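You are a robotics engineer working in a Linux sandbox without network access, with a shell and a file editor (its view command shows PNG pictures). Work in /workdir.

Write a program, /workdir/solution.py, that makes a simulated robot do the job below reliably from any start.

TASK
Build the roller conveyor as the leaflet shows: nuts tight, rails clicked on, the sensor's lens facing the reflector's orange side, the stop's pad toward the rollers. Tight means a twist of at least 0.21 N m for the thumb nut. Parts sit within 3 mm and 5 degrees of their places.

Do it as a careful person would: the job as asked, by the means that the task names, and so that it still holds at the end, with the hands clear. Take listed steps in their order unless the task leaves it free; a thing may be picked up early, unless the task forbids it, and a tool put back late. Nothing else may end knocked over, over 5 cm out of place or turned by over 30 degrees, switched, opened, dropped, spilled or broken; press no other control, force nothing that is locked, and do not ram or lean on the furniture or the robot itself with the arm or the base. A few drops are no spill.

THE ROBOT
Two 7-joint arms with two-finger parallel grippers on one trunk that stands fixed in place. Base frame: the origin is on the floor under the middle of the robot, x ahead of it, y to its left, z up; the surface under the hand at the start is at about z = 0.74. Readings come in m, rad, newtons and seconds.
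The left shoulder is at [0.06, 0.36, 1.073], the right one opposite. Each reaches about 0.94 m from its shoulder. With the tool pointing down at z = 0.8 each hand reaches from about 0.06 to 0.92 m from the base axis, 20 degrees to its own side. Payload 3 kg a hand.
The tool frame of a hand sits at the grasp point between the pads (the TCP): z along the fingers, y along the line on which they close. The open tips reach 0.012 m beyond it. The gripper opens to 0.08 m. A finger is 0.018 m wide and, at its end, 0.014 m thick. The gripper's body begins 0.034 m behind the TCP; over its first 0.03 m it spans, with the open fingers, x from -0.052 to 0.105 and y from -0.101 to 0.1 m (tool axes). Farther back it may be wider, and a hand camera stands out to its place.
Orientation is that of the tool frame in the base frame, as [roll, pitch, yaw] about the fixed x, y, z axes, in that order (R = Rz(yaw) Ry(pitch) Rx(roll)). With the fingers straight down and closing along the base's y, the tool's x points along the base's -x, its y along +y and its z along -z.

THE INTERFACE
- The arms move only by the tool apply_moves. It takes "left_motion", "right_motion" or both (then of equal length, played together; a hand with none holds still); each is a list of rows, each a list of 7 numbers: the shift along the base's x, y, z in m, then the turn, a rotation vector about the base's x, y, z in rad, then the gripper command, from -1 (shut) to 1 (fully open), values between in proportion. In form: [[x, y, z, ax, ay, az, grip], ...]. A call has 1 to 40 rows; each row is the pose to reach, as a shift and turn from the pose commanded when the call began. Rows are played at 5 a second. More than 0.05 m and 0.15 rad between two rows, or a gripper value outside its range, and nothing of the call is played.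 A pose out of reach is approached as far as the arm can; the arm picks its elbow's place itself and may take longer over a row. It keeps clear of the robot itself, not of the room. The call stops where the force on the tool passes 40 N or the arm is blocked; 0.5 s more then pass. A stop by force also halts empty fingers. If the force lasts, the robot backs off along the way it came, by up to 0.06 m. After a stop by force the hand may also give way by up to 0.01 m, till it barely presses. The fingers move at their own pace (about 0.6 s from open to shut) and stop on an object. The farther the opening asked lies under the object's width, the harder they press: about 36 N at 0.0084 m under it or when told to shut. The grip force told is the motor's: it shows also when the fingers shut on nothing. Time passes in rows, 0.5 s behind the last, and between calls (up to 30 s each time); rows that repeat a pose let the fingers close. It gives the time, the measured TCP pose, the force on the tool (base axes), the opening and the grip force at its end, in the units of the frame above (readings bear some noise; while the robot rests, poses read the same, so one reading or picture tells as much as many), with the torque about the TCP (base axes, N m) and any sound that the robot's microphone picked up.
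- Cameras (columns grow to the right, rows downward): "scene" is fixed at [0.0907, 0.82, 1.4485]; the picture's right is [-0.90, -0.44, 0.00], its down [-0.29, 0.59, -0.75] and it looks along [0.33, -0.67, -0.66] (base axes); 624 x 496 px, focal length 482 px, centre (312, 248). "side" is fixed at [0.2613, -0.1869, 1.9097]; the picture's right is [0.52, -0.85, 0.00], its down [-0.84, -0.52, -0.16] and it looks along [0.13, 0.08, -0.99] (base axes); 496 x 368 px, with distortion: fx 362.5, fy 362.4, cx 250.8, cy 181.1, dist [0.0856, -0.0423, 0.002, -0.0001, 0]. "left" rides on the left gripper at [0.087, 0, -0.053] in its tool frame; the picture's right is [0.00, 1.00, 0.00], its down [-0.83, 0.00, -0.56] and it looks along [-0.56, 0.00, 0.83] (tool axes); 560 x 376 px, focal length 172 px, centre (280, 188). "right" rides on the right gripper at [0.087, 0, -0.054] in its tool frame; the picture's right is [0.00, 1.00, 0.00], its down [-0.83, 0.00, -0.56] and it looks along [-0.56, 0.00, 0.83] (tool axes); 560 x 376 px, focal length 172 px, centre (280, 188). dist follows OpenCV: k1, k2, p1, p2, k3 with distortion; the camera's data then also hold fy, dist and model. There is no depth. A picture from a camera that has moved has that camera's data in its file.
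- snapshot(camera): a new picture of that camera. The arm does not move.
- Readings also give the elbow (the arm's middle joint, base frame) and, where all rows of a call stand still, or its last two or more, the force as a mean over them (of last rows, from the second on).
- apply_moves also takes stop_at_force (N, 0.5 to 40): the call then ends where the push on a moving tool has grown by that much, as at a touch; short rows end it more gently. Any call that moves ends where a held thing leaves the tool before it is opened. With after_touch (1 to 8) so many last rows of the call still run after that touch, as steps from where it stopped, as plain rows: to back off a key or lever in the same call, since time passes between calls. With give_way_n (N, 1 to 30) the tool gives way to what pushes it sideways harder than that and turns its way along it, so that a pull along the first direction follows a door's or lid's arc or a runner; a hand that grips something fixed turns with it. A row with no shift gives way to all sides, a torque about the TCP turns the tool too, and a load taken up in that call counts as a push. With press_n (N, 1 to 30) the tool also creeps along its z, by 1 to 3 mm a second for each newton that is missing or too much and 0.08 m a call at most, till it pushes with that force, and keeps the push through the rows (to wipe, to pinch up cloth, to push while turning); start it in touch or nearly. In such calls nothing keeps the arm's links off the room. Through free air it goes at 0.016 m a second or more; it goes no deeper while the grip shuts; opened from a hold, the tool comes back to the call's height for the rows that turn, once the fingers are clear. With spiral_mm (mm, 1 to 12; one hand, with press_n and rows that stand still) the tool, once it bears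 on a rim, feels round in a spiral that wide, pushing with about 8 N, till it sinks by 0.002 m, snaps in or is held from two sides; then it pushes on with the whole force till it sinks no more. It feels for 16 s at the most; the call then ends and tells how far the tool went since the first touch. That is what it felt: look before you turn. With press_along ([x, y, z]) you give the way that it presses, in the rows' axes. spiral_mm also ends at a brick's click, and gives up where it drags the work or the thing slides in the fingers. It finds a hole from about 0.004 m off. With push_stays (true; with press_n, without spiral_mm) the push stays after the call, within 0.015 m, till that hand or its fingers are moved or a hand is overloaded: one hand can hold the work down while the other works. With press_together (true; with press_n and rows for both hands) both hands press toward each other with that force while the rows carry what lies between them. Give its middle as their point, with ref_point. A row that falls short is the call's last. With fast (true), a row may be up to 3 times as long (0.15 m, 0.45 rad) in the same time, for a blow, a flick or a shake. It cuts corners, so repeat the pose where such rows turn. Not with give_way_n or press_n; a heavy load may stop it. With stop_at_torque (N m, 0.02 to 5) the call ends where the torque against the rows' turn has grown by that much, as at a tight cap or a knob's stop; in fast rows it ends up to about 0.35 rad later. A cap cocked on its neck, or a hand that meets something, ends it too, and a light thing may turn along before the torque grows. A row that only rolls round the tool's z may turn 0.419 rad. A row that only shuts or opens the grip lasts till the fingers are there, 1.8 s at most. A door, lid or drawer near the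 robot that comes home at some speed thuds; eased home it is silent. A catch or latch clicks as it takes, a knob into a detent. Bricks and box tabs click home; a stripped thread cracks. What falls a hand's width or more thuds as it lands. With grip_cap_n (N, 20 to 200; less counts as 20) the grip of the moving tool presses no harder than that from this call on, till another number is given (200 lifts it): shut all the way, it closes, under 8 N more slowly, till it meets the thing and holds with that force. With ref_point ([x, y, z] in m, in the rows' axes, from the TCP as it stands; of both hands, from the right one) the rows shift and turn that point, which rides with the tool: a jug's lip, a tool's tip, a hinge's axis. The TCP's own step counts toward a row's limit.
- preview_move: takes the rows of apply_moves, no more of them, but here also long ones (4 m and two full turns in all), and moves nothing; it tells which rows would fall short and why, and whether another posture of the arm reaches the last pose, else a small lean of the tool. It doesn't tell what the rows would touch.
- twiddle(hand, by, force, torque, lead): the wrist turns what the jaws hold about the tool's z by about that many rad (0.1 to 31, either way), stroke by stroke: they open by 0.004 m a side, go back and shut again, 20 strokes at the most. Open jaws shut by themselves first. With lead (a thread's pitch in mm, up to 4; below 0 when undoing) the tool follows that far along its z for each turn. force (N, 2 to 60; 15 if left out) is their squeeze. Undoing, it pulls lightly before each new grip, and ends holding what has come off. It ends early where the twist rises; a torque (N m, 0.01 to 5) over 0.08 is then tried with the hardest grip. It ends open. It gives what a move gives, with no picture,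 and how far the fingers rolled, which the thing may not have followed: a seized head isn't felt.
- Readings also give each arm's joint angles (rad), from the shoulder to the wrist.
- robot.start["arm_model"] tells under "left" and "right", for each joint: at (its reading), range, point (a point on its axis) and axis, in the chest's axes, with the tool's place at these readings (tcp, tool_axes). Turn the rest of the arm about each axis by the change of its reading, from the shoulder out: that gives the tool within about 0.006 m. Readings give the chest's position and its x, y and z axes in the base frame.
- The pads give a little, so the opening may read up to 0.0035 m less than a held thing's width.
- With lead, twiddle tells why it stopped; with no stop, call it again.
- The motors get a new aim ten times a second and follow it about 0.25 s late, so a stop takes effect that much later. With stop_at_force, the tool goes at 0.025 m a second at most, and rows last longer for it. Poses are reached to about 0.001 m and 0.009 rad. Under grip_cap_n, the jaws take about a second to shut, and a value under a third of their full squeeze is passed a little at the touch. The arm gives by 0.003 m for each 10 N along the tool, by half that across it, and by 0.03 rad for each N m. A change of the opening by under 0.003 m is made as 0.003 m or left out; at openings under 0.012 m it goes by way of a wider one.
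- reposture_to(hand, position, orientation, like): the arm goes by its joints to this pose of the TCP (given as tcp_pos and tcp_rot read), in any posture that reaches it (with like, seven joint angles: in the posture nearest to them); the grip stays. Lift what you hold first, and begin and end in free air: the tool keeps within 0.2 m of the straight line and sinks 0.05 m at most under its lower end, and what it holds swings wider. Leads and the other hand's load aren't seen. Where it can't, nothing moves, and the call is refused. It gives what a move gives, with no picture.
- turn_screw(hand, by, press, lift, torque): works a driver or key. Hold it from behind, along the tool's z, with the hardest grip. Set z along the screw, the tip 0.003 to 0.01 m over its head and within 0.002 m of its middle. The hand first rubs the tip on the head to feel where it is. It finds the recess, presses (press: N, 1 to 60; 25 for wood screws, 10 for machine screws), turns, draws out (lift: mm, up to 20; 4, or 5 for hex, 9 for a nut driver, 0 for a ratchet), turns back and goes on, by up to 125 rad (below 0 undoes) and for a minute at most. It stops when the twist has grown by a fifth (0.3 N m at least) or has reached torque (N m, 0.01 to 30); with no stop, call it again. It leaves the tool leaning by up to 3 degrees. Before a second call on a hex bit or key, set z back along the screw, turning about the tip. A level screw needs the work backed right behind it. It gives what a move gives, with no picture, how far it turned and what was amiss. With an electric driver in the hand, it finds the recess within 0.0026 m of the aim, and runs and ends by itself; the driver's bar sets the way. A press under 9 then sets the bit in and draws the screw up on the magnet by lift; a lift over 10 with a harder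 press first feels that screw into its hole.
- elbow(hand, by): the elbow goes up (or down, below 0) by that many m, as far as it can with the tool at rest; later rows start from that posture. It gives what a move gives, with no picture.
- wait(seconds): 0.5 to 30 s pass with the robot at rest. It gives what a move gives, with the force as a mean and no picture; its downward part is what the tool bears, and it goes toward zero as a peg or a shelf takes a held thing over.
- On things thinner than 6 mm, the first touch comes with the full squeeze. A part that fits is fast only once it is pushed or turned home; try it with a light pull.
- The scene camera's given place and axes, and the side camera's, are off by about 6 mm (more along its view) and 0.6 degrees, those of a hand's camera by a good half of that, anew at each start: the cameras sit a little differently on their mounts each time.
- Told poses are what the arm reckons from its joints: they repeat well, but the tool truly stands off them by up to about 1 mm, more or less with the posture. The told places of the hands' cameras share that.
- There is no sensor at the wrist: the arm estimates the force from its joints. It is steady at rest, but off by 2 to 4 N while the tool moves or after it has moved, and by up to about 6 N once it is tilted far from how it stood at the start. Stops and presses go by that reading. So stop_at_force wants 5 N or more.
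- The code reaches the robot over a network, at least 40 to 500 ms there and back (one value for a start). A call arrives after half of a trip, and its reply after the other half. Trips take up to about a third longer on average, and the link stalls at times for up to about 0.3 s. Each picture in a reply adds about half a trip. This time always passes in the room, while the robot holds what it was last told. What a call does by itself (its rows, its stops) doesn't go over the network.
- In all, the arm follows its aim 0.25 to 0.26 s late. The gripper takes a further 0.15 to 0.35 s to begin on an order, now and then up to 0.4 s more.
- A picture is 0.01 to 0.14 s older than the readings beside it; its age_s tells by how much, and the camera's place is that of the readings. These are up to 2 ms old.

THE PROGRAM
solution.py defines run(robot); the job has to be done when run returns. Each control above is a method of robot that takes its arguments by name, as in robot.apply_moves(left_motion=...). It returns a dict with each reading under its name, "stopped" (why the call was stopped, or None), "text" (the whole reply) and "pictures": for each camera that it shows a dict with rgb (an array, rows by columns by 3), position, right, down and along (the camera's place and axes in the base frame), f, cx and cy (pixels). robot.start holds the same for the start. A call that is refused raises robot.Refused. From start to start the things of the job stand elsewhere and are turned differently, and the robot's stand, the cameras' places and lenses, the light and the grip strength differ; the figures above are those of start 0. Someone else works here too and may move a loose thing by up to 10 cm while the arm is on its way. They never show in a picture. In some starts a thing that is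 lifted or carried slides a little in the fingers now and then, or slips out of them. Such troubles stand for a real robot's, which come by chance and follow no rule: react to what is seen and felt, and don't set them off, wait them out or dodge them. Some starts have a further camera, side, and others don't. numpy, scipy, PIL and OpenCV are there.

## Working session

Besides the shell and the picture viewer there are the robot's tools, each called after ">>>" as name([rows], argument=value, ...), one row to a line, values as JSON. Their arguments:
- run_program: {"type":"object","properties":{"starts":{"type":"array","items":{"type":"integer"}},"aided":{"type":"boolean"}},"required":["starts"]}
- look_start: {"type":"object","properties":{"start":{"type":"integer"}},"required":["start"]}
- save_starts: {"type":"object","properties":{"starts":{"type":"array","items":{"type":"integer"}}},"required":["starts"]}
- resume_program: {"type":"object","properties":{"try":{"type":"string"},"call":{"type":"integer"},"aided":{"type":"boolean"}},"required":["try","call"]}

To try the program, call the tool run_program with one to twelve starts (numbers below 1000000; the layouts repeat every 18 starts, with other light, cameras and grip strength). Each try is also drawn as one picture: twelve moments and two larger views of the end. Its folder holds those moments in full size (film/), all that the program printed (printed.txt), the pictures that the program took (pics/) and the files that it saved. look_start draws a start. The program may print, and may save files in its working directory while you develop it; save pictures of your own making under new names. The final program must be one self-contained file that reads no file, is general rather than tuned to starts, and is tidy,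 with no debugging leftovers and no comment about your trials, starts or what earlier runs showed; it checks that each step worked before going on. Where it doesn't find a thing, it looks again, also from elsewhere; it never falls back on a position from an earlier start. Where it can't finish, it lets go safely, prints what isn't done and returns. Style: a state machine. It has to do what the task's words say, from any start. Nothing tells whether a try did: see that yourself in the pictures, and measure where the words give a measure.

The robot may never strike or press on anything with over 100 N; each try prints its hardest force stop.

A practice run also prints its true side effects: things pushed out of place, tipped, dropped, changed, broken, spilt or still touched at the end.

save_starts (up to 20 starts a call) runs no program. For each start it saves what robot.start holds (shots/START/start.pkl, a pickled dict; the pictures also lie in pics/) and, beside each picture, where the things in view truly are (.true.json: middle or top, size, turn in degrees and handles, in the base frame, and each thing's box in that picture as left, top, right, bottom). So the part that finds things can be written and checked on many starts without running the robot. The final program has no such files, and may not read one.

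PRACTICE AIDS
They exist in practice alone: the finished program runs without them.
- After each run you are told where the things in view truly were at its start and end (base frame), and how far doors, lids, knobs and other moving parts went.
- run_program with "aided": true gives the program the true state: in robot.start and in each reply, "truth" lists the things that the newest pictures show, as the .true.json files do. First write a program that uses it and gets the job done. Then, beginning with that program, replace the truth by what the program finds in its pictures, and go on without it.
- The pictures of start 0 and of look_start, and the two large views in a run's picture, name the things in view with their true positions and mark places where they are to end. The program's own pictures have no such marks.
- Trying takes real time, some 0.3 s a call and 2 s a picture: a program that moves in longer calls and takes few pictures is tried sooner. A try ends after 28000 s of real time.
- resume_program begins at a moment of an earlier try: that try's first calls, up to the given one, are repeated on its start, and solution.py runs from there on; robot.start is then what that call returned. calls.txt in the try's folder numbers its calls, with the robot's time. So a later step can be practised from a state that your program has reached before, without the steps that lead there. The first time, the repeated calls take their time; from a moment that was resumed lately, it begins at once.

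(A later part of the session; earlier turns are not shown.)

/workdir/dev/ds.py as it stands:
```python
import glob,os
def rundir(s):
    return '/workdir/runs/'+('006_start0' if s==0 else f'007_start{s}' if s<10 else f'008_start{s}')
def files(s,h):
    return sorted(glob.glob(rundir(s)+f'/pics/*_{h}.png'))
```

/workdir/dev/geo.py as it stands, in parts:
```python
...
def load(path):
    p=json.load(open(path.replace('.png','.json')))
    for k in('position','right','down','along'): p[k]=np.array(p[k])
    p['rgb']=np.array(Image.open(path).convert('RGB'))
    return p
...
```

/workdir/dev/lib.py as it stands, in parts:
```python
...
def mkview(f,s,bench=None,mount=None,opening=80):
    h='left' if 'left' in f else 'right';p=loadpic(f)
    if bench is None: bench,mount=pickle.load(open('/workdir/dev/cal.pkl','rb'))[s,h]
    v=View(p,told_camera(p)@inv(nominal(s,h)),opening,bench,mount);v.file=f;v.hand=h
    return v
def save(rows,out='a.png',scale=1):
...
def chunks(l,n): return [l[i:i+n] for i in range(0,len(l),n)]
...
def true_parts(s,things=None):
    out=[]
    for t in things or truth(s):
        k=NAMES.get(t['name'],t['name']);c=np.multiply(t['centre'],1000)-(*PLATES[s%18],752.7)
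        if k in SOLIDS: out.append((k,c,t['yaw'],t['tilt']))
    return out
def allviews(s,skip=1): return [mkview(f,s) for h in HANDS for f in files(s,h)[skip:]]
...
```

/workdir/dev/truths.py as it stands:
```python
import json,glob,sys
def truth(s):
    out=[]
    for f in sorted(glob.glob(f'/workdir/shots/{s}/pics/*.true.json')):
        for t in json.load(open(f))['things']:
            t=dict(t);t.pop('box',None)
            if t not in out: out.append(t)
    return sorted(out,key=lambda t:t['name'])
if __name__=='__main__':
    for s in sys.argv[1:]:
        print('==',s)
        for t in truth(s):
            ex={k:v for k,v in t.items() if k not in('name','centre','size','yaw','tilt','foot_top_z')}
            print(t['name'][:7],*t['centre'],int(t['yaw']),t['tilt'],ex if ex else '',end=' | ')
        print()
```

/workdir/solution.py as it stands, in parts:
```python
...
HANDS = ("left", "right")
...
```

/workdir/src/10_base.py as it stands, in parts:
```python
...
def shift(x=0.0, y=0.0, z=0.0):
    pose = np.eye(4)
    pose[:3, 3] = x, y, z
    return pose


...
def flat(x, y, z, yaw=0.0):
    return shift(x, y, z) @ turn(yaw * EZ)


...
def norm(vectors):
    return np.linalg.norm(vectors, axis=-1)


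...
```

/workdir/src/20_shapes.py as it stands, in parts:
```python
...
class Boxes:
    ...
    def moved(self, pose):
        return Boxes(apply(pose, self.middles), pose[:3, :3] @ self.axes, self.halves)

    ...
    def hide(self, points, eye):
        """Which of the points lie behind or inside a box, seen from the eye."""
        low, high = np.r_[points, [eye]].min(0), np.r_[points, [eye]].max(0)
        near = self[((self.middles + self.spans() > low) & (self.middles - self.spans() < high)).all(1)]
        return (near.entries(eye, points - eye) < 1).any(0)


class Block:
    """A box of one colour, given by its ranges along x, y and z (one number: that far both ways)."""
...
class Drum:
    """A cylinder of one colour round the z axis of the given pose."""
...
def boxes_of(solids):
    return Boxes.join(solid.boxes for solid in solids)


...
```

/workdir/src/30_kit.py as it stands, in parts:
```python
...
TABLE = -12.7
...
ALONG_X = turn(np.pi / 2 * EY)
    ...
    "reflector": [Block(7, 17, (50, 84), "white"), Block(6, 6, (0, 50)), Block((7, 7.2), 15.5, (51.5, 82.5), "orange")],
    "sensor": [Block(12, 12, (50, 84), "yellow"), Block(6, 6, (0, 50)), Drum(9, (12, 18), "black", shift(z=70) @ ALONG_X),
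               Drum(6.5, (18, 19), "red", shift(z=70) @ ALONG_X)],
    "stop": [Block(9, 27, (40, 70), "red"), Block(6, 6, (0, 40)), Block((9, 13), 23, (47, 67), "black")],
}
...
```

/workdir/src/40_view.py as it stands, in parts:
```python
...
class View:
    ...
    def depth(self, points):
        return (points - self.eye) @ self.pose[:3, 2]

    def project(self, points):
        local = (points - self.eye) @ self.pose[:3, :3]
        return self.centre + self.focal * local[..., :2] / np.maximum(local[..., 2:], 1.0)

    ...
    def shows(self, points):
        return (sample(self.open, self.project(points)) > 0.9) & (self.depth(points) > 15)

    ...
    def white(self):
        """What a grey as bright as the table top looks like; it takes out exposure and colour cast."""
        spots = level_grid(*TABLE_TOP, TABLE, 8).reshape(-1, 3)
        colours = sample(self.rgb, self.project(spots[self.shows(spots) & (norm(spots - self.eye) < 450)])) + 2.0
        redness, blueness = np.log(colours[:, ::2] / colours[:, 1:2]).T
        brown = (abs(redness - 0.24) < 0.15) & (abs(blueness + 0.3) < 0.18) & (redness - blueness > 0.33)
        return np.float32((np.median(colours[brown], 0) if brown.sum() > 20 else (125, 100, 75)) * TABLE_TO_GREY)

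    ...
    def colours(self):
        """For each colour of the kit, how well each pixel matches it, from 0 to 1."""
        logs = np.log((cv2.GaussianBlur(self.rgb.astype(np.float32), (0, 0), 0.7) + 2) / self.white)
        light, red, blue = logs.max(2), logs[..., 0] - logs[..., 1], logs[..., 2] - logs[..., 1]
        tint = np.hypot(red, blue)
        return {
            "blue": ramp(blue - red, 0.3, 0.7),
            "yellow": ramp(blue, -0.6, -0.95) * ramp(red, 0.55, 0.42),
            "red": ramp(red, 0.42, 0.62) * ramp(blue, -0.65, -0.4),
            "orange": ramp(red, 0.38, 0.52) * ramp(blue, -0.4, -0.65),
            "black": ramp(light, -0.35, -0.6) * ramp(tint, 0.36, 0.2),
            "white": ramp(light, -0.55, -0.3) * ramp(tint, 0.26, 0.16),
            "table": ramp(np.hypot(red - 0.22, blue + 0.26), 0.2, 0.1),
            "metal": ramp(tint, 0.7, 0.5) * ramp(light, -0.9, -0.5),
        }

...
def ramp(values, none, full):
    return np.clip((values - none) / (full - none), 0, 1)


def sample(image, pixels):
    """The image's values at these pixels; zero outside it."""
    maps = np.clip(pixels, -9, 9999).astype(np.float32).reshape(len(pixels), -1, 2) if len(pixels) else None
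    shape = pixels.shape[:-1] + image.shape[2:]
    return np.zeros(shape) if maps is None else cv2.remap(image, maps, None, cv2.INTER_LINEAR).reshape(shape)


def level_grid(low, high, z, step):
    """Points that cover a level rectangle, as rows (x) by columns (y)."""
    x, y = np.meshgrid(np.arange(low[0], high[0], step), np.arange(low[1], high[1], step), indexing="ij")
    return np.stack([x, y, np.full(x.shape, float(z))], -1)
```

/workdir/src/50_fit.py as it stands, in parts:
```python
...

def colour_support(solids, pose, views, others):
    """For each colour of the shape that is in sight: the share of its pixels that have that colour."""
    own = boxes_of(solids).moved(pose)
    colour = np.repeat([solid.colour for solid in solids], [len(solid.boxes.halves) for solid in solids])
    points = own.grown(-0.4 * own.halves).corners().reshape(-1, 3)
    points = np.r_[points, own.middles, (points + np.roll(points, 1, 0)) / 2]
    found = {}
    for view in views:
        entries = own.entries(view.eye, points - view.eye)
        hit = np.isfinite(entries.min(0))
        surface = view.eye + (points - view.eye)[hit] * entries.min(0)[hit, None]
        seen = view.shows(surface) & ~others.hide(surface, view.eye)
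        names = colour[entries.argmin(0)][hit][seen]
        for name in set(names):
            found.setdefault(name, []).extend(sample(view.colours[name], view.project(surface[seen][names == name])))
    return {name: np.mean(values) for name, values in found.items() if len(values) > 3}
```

View /workdir/v/a.png

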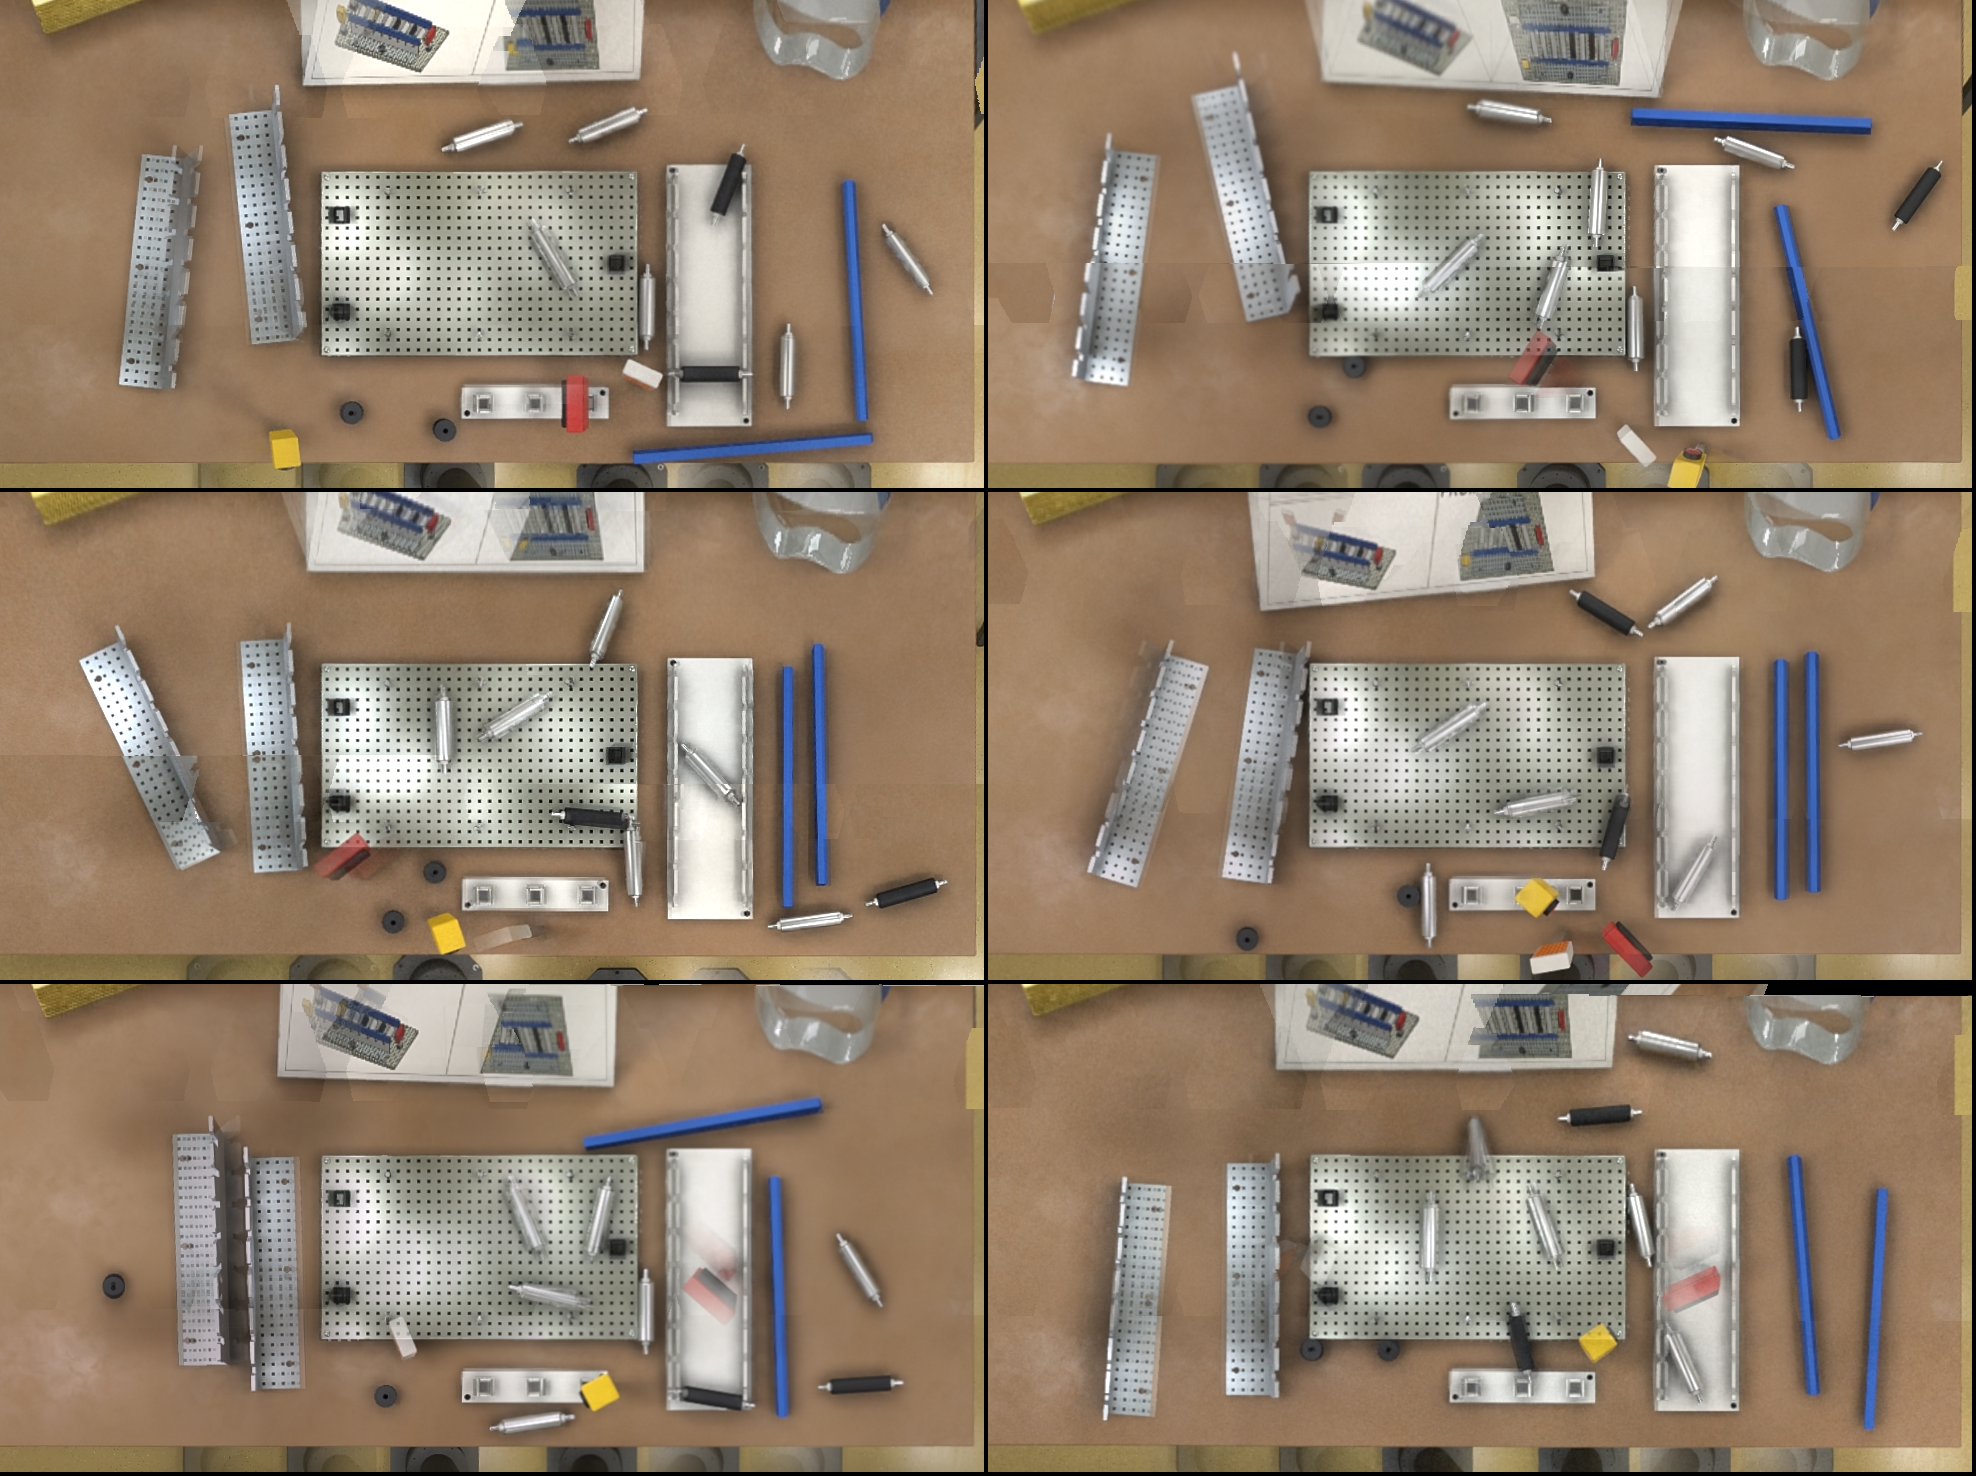

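```bash
cd /workdir && grep -v TEXT runs/013_start0/printed.txt | cut -c1-170 | tail -32; grep TEXT runs/013_start0/printed.txt | cut -c1-300 | sort | uniq -c | sort -rn | head -8; cd dev; python3 -c "
from lib import *
for s in (0,1,2,3,11,17):
    d=pickle.load(open(f'/workdir/shots/{s}/start.pkl','rb'))
    print([ (k,d[k]) for k in d if 'chest' in k])
print(d.keys())
m=d['arm_model']['left'];print(m)
print({t['name']:t['size'] for t in truth(1)})
"
```

```text
push t=801.5 [44.79  0.53 61.14] err [-0.2  0.5 -0.9  2.  -1.6  1.8] F [-7.9, -1.1, 13.3] T [-0.1, -0.29, -0.05] w 0.0034 g 36.0
push t=802.3 [44.79  0.53 61.04] err [-0.2  0.5 -1.   2.  -1.6  1.8] F [-8.7, -1.8, 15.5] T [-0.11, -0.27, -0.05] w 0.0034 g 35.8
rel t=803.1 [44.79  0.53 61.04] err [-0.2  0.5 -1.   2.   0.6  1.8] F [-0.9, 4.5, -1.7] T [-0.05, -0.37, -0.04] w 0.0034 g 36.1
pull t=803.8 [44.79  0.53 61.04] err [-0.2  0.5 -1.   2.   1.6  1.8] F [0.7, 5.7, -5.9] T [-0.05, -0.39, -0.05] w 0.0034 g 36.0
real 44.65452289581299
g t=828.7 [-88.96  -1.14  25.94] err [-0.1 -0.1 -0.1 -1.7  1.1 -3.8] F [-1.2, -0.9, -0.4] T [-0.26, -0.03, -0.15] w 0.0265 g 36.2
a44 t=829.9 [-88.96  -1.14  25.94] err [-0.1 -0.1 -0.1 -0.3  1.1  6.6] F [-0.5, -0.8, -0.4] T [-0.43, -0.02, 0.05] w 0.0265 g 36.2
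a43 t=831.1 [-88.96  -1.04  25.94] err [-0.1 -0.  -0.1 -0.9  1.9 10.1] F [-0.4, -1.4, -0.5] T [-0.01, 0.33, 0.07] w 0.0265 g 35.8
a42 t=832.2 [-88.96  -1.14  25.94] err [-0.1 -0.1 -0.1 -0.2  2.6  6.6] F [-1.4, 0.0, -0.1] T [-0.5, 0.0, 0.22] w 0.0265 g 36.0
a41 t=833.5 [-88.96  -1.04  25.84] err [-0.1 -0.  -0.2 -1.6  1.2  7. ] F [-2.4, 1.0, 1.8] T [-0.01, 0.33, 0.2] w 0.0265 g 35.8
a40 t=834.7 [-88.96  -1.04  25.84] err [-0.1 -0.  -0.2 -1.6  1.3 10.5] F [-1.0, -1.1, 0.0] T [0.11, 0.23, 0.21] w 0.0265 g 35.9
a38 t=835.9 [-88.96  -1.04  25.84] err [-0.1 -0.  -0.2  0.   2.6  7.4] F [-2.8, 2.9, 2.0] T [-0.26, -0.06, 0.26] w 0.0265 g 35.8
a36 t=837.1 [-88.96  -1.04  25.84] err [-0.1 -0.  -0.2 -0.7  2.   9.3] F [1.7, -1.2, -1.3] T [-0.18, 0.17, 0.16] w 0.0265 g 36.3
a34 t=838.3 [-88.96  -1.04  25.74] err [-0.1 -0.  -0.3 -0.1  1.2 12.2] F [0.4, -1.0, -1.0] T [-0.02, 0.26, 0.19] w 0.0265 g 35.7
a30 t=839.5 [-88.56  -0.84  25.74] err [ 0.3  0.2 -0.3  0.4  2.5  9. ] F [0.7, 0.5, 0.5] T [0.18, 0.2, 0.09] w 0.0268 g 36.1
a25 t=840.6 [-88.96  -1.04  25.74] err [-0.1 -0.  -0.3  1.4  0.7  9.3] F [-1.3, 2.1, 2.7] T [-0.17, 0.25, 0.03] w 0.027 g 35.3
a20 t=841.8 [-88.76  -1.04  25.74] err [ 0.1 -0.  -0.3  0.6  0.2  1.5] F [0.8, -1.3, -1.9] T [0.08, 0.18, -0.03] w 0.027 g 36.4
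a15 t=843.0 [-88.86  -1.14  25.64] err [ 0.  -0.1 -0.4  0.6  0.2  3.8] F [1.7, -1.7, -1.8] T [-0.25, 0.11, -0.37] w 0.0265 g 35.8
a10 t=844.1 [-88.96  -1.14  25.74] err [-0.1 -0.1 -0.3 -0.6 -0.1  5.1] F [0.9, -0.8, -1.4] T [-0.16, 0.26, -0.07] w 0.0265 g 35.9
a5 t=845.3 [-88.66  -1.14  25.74] err [ 0.2 -0.1 -0.3  1.6  0.1 10.3] F [-0.6, 1.6, 2.8] T [-0.19, -0.04, 0.24] w 0.0265 g 36.4
a0 t=846.5 [-88.56  -1.14  25.74] err [ 0.3 -0.1 -0.3  1.6  0.   7.6] F [0.0, -1.2, -1.1] T [-0.4, 0.17, -0.14] w 0.0268 g 35.9
a-10 t=847.9 [-88.66  -1.24  25.74] err [ 0.2 -0.2 -0.3  1.2 -2.2  1.9] F [2.0, 1.2, -0.7] T [-0.6, 0.32, -0.06] w 0.027 g 35.8
a-20 t=849.3 [-88.96  -1.14  25.64] err [-0.1 -0.1 -0.4  0.8 -2.4 -1.5] F [1.9, 0.7, -1.4] T [-0.37, 0.38, -0.25] w 0.0265 g 36.3
a-30 t=850.6 [-88.66  -1.34  25.74] err [ 0.2 -0.3 -0.3 -1.5 -1.4 12. ] F [1.4, 2.0, -3.2] T [-0.46, 0.48, 0.09] w 0.0268 g 36.1
open t=852.1 [-88.76  -1.34  25.74] err [ 0.1 -0.3 -0.3 -0.6 -1.9  2. ] F [1.1, 2.0, -3.2] T [-0.26, 0.36, -0.28] w 0.0346 g 0.1
tq0.25 t=867.6 [-88.56  -0.74  26.44] err [  0.3   0.3   0.4  -1.1   1.7 -58.8] F [-0.1, 1.1, -2.5] T [-0.38, 0.24, -0.15] w 0.0416 g 0.1
tq0.30 t=881.7 [-87.96  -0.54  26.44] err [  0.9   0.5   0.4  -0.9   3.3 -83.8] F [1.4, 1.7, -2.0] T [-0.2, 0.3, -0.12] w 0.0416 g 0.0
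tq0.40 t=896.2 [-88.86  -0.64  26.04] err [   0.     0.4    0.    -1.     1.8 -152.8] F [0.2, 1.2, -2.0] T [-0.14, 0.18, -0.17] w 0.0416 g 0.0
tq0.50 t=910.3 [-88.86  -0.64  26.24] err [   0.     0.4    0.2   -0.8    1.9 -200.8] F [-0.9, 0.2, -0.8] T [-0.14, 0.0, -0.46] w 0.0416 g 0.1
tq0.70 t=919.3 [-89.26  -0.84  26.34] err [  -0.4    0.2    0.3   -0.    -2.2 -995. ] F [-0.4, 1.6, -2.7] T [-0.4, 0.23, -0.06] w 0.0421 g 0.0
tq1.00 t=928.5 [-89.26  -0.74  26.14] err [   -0.4     0.3     0.1    -0.3     3.2 -1003. ] F [0.3, 0.7, -1.1] T [-0.35, 0.16, -0.24] w 0.0421 g 0.0
real 215.54782581329346
      2    TEXT ['fingers rolled: 0.995', 'strokes: 1']
      2    TEXT ['fingers rolled: 0.035', 'strokes: 2', 'stopped: the twist at the wrist rose to the torque asked for']
      1    TEXT ['heard: thud']
      1    TEXT ['fingers rolled: 0.175', 'strokes: 2', 'stopped: the twist at the wrist rose to the torque asked for']
      1    TEXT ['fingers rolled: 0.017', 'strokes: 2', 'stopped: the twist at the wrist rose to the torque asked for']
[('chest position', [0.0, -0.0001, 1.073]), ('chest axes', [[1.0, 0.0004, 0.0], [-0.0004, 1.0, 0.0], [0.0, 0.0, 1.0]])]
[('chest position', [0.0, -0.0002, 1.073]), ('chest axes', [[1.0, 0.0, 0.0], [0.0, 1.0, 0.0], [0.0, 0.0, 1.0]])]
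[('chest position', [-0.0001, 0.0, 1.0729]), ('chest axes', [[1.0, 0.0004, 0.0], [-0.0004, 1.0, 0.0], [0.0, 0.0, 1.0]])]
[('chest position', [-0.0001, -0.0002, 1.0731]), ('chest axes', [[1.0, 0.0004, 0.0], [-0.0004, 1.0, 0.0], [0.0, 0.0, 1.0]])]
[('chest position', [-0.0001, 0.0002, 1.0729]), ('chest axes', [[1.0, 0.0004, 0.0], [-0.0004, 1.0, 0.0], [0.0, 0.0, 1.0]])]
[('chest position', [-0.0, -0.0001, 1.0727]), ('chest axes', [[1.0, 0.0004, 0.0], [-0.0004, 1.0, 0.0], [0.0, 0.0, 1.0]])]
dict_keys(['stopped', 'text', 'clock', 'left_tcp_pos', 'left_tcp_rot', 'left_ft_force', 'left_wrist_torque', 'left_grip_width', 'left_finger_force', 'left_joint angles', 'left_elbow', 'right_tcp_pos', 'right_tcp_rot', 'right_ft_force', 'right_wrist_torque', 'right_grip_width', 'right_finger_force', 'right_joint angles', 'right_elbow', 'chest position', 'chest axes', 'pictures', 'arm_model'])
{'at': [0.10681, 0.07941, 0.0548, 1.95564, -0.00471, 1.10619, 0.16371], 'range': [[-2.86234, 2.86234], [-1.72788, 1.72788], [-2.86234, 2.86234], [0.10472, 3.03687], [-2.86234, 2.86234], [-0.57596, 3.12414], [-3.64774, 2.07694]], 'point': [[0.06, 0.36, 0.0], [0.06, 0.36, 0.0], [0.0849, 0.3573, 0.315], [0.1661, 0.3441, 0.3085], [0.5414, 0.2826, 0.2103], [0.5414, 0.2826, 0.2103], [0.6283, 0.2682, 0.1034]], 'axis': [[0.0, 0.0, -1.0], [0.1066, 0.9943, 0.0], [-0.0789, 0.0085, -0.9968], [0.1607, 0.987, -0.0043], [-0.8823, 0.1456, 0.4477], [0.1627, 0.9867, -0.0001], [-0.0005, 0.0002, 1.0]], 'slides': [False, False, False, False, False, False, False], 'tcp': [0.6283, 0.2682, 0.0034], 'tool_axes': [[-1.0, -0.0003, -0.0005], [-0.0003, 1.0, -0.0002], [0.0005, -0.0002, -1.0]]}
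{'end stop': [0.022, 0.054, 0.07], 'guide rail': [0.299, 0.012, 0.019], 'light sensor': [0.024, 0.031, 0.084], 'reflector': [0.034, 0.014, 0.084], 'rubber roller': [0.02, 0.106, 0.02], 'side frame': [0.292, 0.059, 0.052], 'steel roller': [0.02, 0.106, 0.02], 'thumb nut': [0.028, 0.028, 0.018]}
```

```bash
cd /workdir
python3 - <<'EOF'
import re
p='/workdir/src/30_kit.py';s=open(p).read()
s=s.replace('''Block(12, 12, (50, 84), "yellow"), Block(6, 6, (0, 50)), Drum(9, (12, 18), "black", shift(z=70) @ ALONG_X),
               Drum(6.5, (18, 19), "red", shift(z=70) @ ALONG_X)],''','''Block(13, 12, (50, 84), "yellow"), Block(6, 6, (0, 50)), Drum(9.5, (13, 18), "dark", shift(z=69) @ ALONG_X)],''')
s=s.replace('''[Block(9, 27, (40, 70), "red"), Block(6, 6, (0, 40)), Block((9, 13), 23, (47, 67), "black")]''','''[Block(8, 27, (40, 70), "red"), Block(6, 6, (0, 40)), Block((8, 14), 23, (47, 67), "dark")]''')
open(p,'w').write(s)
EOF
cd dev && cat > t2.py <<'EOF'
from lib import *
rows=[]
for k in ('sensor','stop','reflector'):
  ims=[]
  for s in range(1,18):
    V=allviews(s)
    c=[p for p in true_parts(s) if p[0]==k][0][1]
    W=sorted([v for v in V if v.shows(c[None]+(0,0,30))[0] and v.shows(c[None]-(0,0,30))[0]],key=lambda v:norm(v.eye-c)-.7*min(norm((v.eye-c)[:2]),120))[:1]
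    for v in W:
        u=v.project(c+(0,0,15));r=45*v.focal/v.depth(c+(0,0,15))
        ims.append(cv2.resize(cv2.getRectSubPix(v.rgb,(int(2*r),int(2*r)),tuple(map(float,u))),(200,200),interpolation=cv2.INTER_CUBIC))
  rows+=chunks(ims,9)
save(rows)
EOF
python3 t2.py
```

```text
(no output)
```

View /workdir/v/a.png

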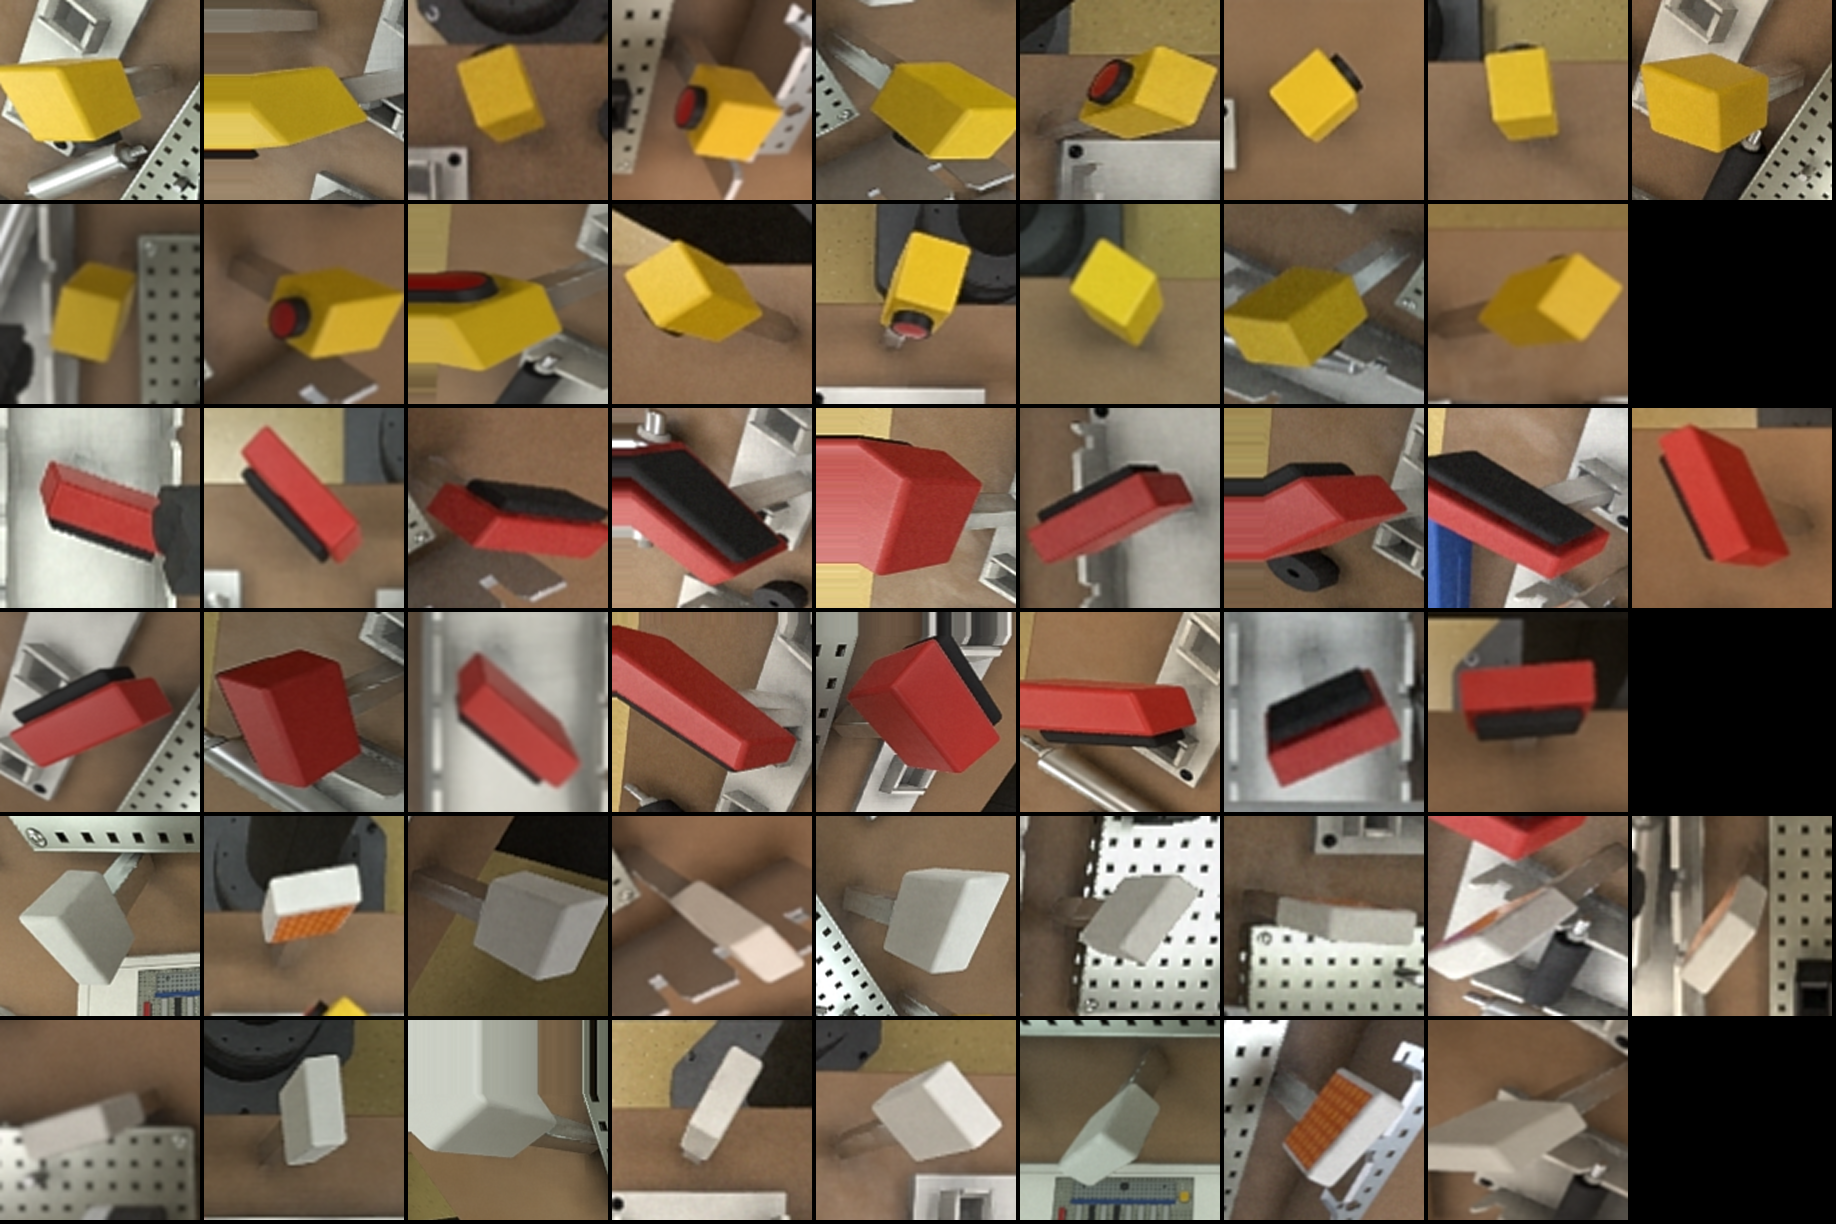

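```bash
cd /workdir && python3 - <<'EOF'
p='/workdir/src/30_kit.py';s=open(p).read()
s=s.replace('''Drum(9.5, (13, 18), "dark", shift(z=69) @ ALONG_X)],''','''
               Drum(9.5, (13, 17.5), "dark", shift(z=69) @ ALONG_X), Drum(7, (17.5, 18), "red", shift(z=69) @ ALONG_X)],''').replace("(0, 50)), \n","(0, 50)),\n")
open(p,'w').write(s)
p='/workdir/src/40_view.py';s=open(p).read()
s=s.replace('''            "white": ramp(light''','''            "dark": ramp(light, -0.3, -0.6),
            "white": ramp(light''')
open(p,'w').write(s)
p='/workdir/src/50_fit.py';s=open(p).read()
s=s[:s.index('def colour_support')]+'''def colour_support(solids, pose, views, others):
    """How well the views bear out the least convincing of the shape's colours; a hidden one counts as a half."""
    own = boxes_of(solids).moved(pose)
    colour = np.repeat([solid.colour for solid in solids], [len(solid.boxes.halves) for solid in solids])
    tally = {name: np.array([15.0, 30.0]) for name in (set(colour) - {"metal"}) or {"metal"}}
    for view in views:
        corners = np.clip(view.project(own.corners().reshape(-1, 3)), 0, view.rgb.shape[1::-1])
        size = np.ptp(corners, axis=0)
        pixels = corners.min(0) + size * level_grid((0.02, 0.02), (1, 1), 0, 0.04).reshape(-1, 3)[:, :2]
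        rays = view.rays(pixels)
        entries = own.entries(view.eye, rays)
        hit = np.isfinite(entries.min(0))
        surface = view.eye + rays[hit] * entries.min(0)[hit, None]
        seen = view.shows(surface) & ~others.hide(surface, view.eye)
        for name in tally:
            values = sample(view.colours[name], pixels[hit][seen & (colour[entries.argmin(0)][hit] == name)])
            tally[name] += np.array([values.sum(), len(values)]) * min(size.prod() / len(pixels), 6)
    return min(matched / area for matched, area in tally.values())
'''
open(p,'w').write(s)
EOF
cat > src/55_find.py <<'EOF'


# ---------------------------------------------------------------- finding things

class Overhead:
    """Several views laid over each other on one level; near and steep views count most."""

    def __init__(self, views, area, z, step, steepness=4):
        self.grid, self.step = np.float32(level_grid(*area, z, step)), step
        self.views, self.pixels, self.weights = views, [], []
        for view in views:
            distance = norm(self.grid - np.float32(view.eye))
            self.pixels.append(np.float32(view.project(self.grid)))
            shown = sample(view.open, self.pixels[-1]) > 0.9
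            self.weights.append(np.float32(shown * ((view.eye[2] - z) / distance) ** steepness * (250 / distance) ** 2))
        self.cover = sum(self.weights)

    def mean(self, layers):
        return sum(weight * layer for weight, layer in zip(self.weights, layers)) / (self.cover + 0.003)

    def colour(self, *names):
        return self.mean(sample(sum(view.colours[name] for name in names), pixels)
                         for view, pixels in zip(self.views, self.pixels))

    @functools.cached_property
    def streaks(self):
        """As complex numbers: how streaked each place is, and twice the streaks' direction."""
        def layer(view, pixels):
            image = np.log(sample(view.grey, pixels) + 20)
            slope = cv2.Sobel(image, -1, 0, 1) + 1j * cv2.Sobel(image, -1, 1, 0)
            return -slope ** 2 / (abs(slope) ** 2 + 0.15 ** 2)
        return self.mean(map(layer, self.views, self.pixels))

    def bar(self, length, width, yaw):
        reach = int(np.hypot(length, width) / 2 / self.step) + 1
        places = (np.mgrid[-reach:reach + 1, -reach:reach + 1].T @ (1, 1j)).T * self.step * np.exp(-1j * yaw)
        inside = np.minimum(length / 2 - abs(places.real), width / 2 - abs(places.imag))
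        kernel = np.float32(ramp(inside / self.step, -0.5, 0.5))
        return kernel / kernel.sum()

    def bars(self, layer_at, length, width, turns):
        """Where a bar of this size stands out from its surroundings: (strength, pose) for each."""
        yaws = np.arange(turns) * np.pi / turns
        share = length * width / ((length + 24) * (width + 12))
        strengths = []
        for yaw in yaws:
            layer = np.float32(layer_at(yaw))
            inner = cv2.filter2D(layer, -1, self.bar(length, width, yaw), borderType=cv2.BORDER_CONSTANT)
            outer = cv2.filter2D(layer, -1, self.bar(length + 24, width + 12, yaw), borderType=cv2.BORDER_CONSTANT)
            strengths.append(inner - 0.6 * np.maximum(outer - share * inner, 0) / (1 - share))
        best, which = np.max(strengths, 0), np.argmax(strengths, 0)
        peaks = np.nonzero((best == ndimage.maximum_filter(best, int(18 / self.step))) & (best > 0.25))
        return [(best[at], flat(*self.grid[at], yaws[which[at]])) for at in zip(*peaks)]
EOF
cd dev && cat >> lib.py <<'EOF'
def survey(s): return [mkview(f,s) for h in HANDS for k,f in enumerate(files(s,h)) if k not in(0,5,6)]
AREA=((-270,-630),(380,640))
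EOF
cat > t3.py <<'EOF'
from lib import *
ims=[]
for s in map(int,sys.argv[1:]):
    V=survey(s);t=time.time()
    o=Overhead(V,AREA,5,1.5);print(time.time()-t)
    S=o.streaks;print(time.time()-t)
    S=cv2.GaussianBlur(S.real,(0,0),1)+1j*cv2.GaussianBlur(S.imag,(0,0),1)
    hsv=np.uint8(np.dstack([np.angle(S)%(2*np.pi)/2/np.pi*179,0*abs(S)+255,abs(S)*255]))
    ims.append(cv2.cvtColor(hsv,cv2.COLOR_HSV2RGB)[::-1,::-1])
    o2=Overhead(V,AREA,TABLE,1.5)
    ims.append((255*np.dstack([o.colour('black'),o2.colour('table')*.5,o.colour('blue')]))[::-1,::-1])
save(chunks(ims,2))
EOF
python3 t3.py 16 11 0
```

```text
0.430828332901001
0.5783576965332031
0.4353511333465576
0.5718767642974854
0.34752607345581055
0.47896599769592285
```

View /workdir/v/a.png

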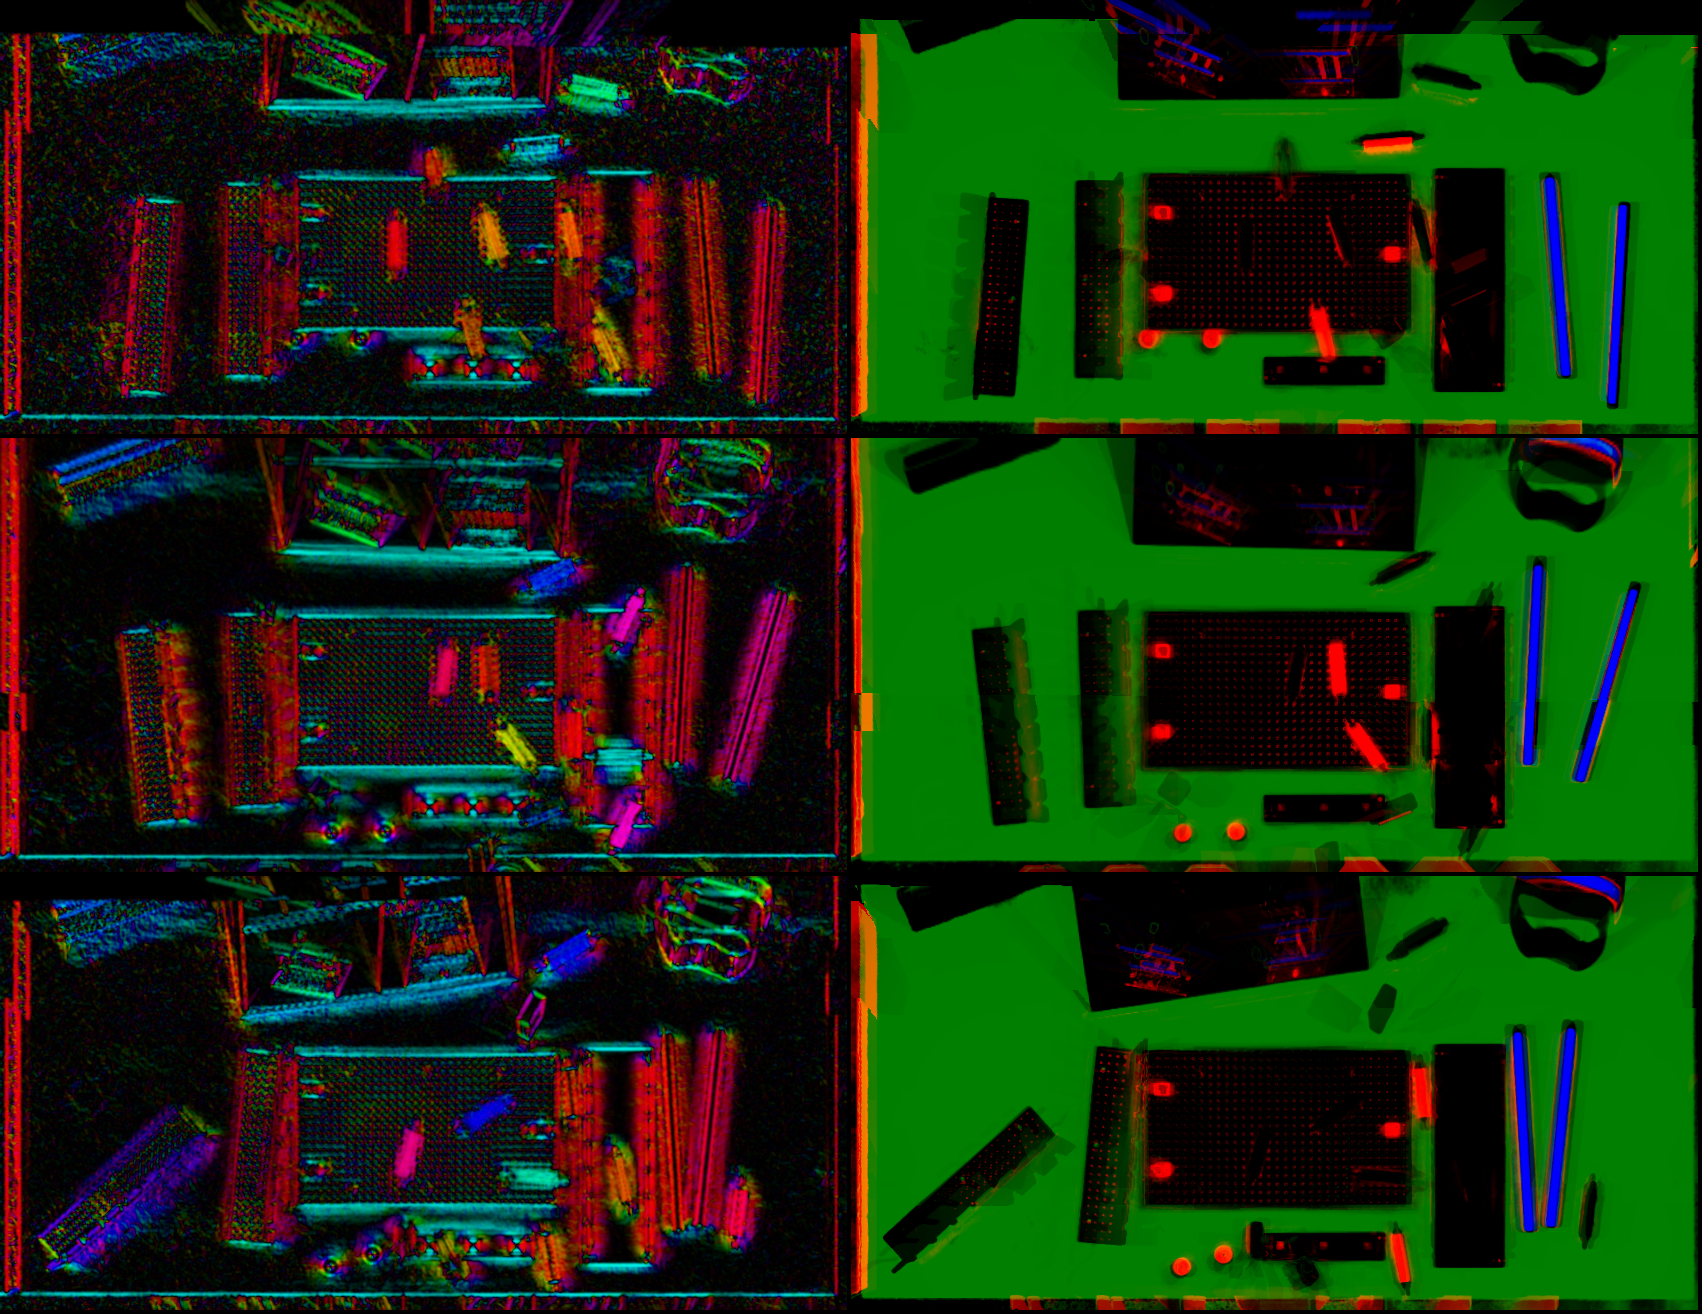

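```bash
cd /workdir/dev && cat > t3.py <<'EOF'
from lib import *
rows=[]
for s in map(int,sys.argv[1:]):
    V=survey(s);t=time.time()
    o=Overhead(V,((-250,-460),(150,-100)),2,1.0,8)
    def layer(view, pixels,eps):
        image = sample(view.grey, pixels)/view.white.mean()
        slope = cv2.Sobel(image, -1, 0, 1) + 1j * cv2.Sobel(image, -1, 1, 0)
        return -slope ** 2 / (abs(slope) ** 2 + eps ** 2)
    ims=[np.dstack([o.mean(sample(v.rgb[...,c]/v.white[c],p) for v,p in zip(o.views,o.pixels)) for c in range(3)])*140]
    for eps in (.2,.5):
        S=o.mean(layer(v,p,eps) for v,p in zip(o.views,o.pixels))
        S=cv2.GaussianBlur(S.real,(0,0),2)+1j*cv2.GaussianBlur(S.imag,(0,0),2)
        hsv=np.uint8(np.dstack([np.angle(S)%(2*np.pi)/2/np.pi*179,0*abs(S)+255,abs(S)*255]))
        ims.append(cv2.cvtColor(hsv,cv2.COLOR_HSV2RGB))
    rows.append([i[::-1,::-1] for i in ims])
save(list(map(list,zip(*rows))))
EOF
python3 t3.py 11 7 8 12 9
```

```text
(no output)
```

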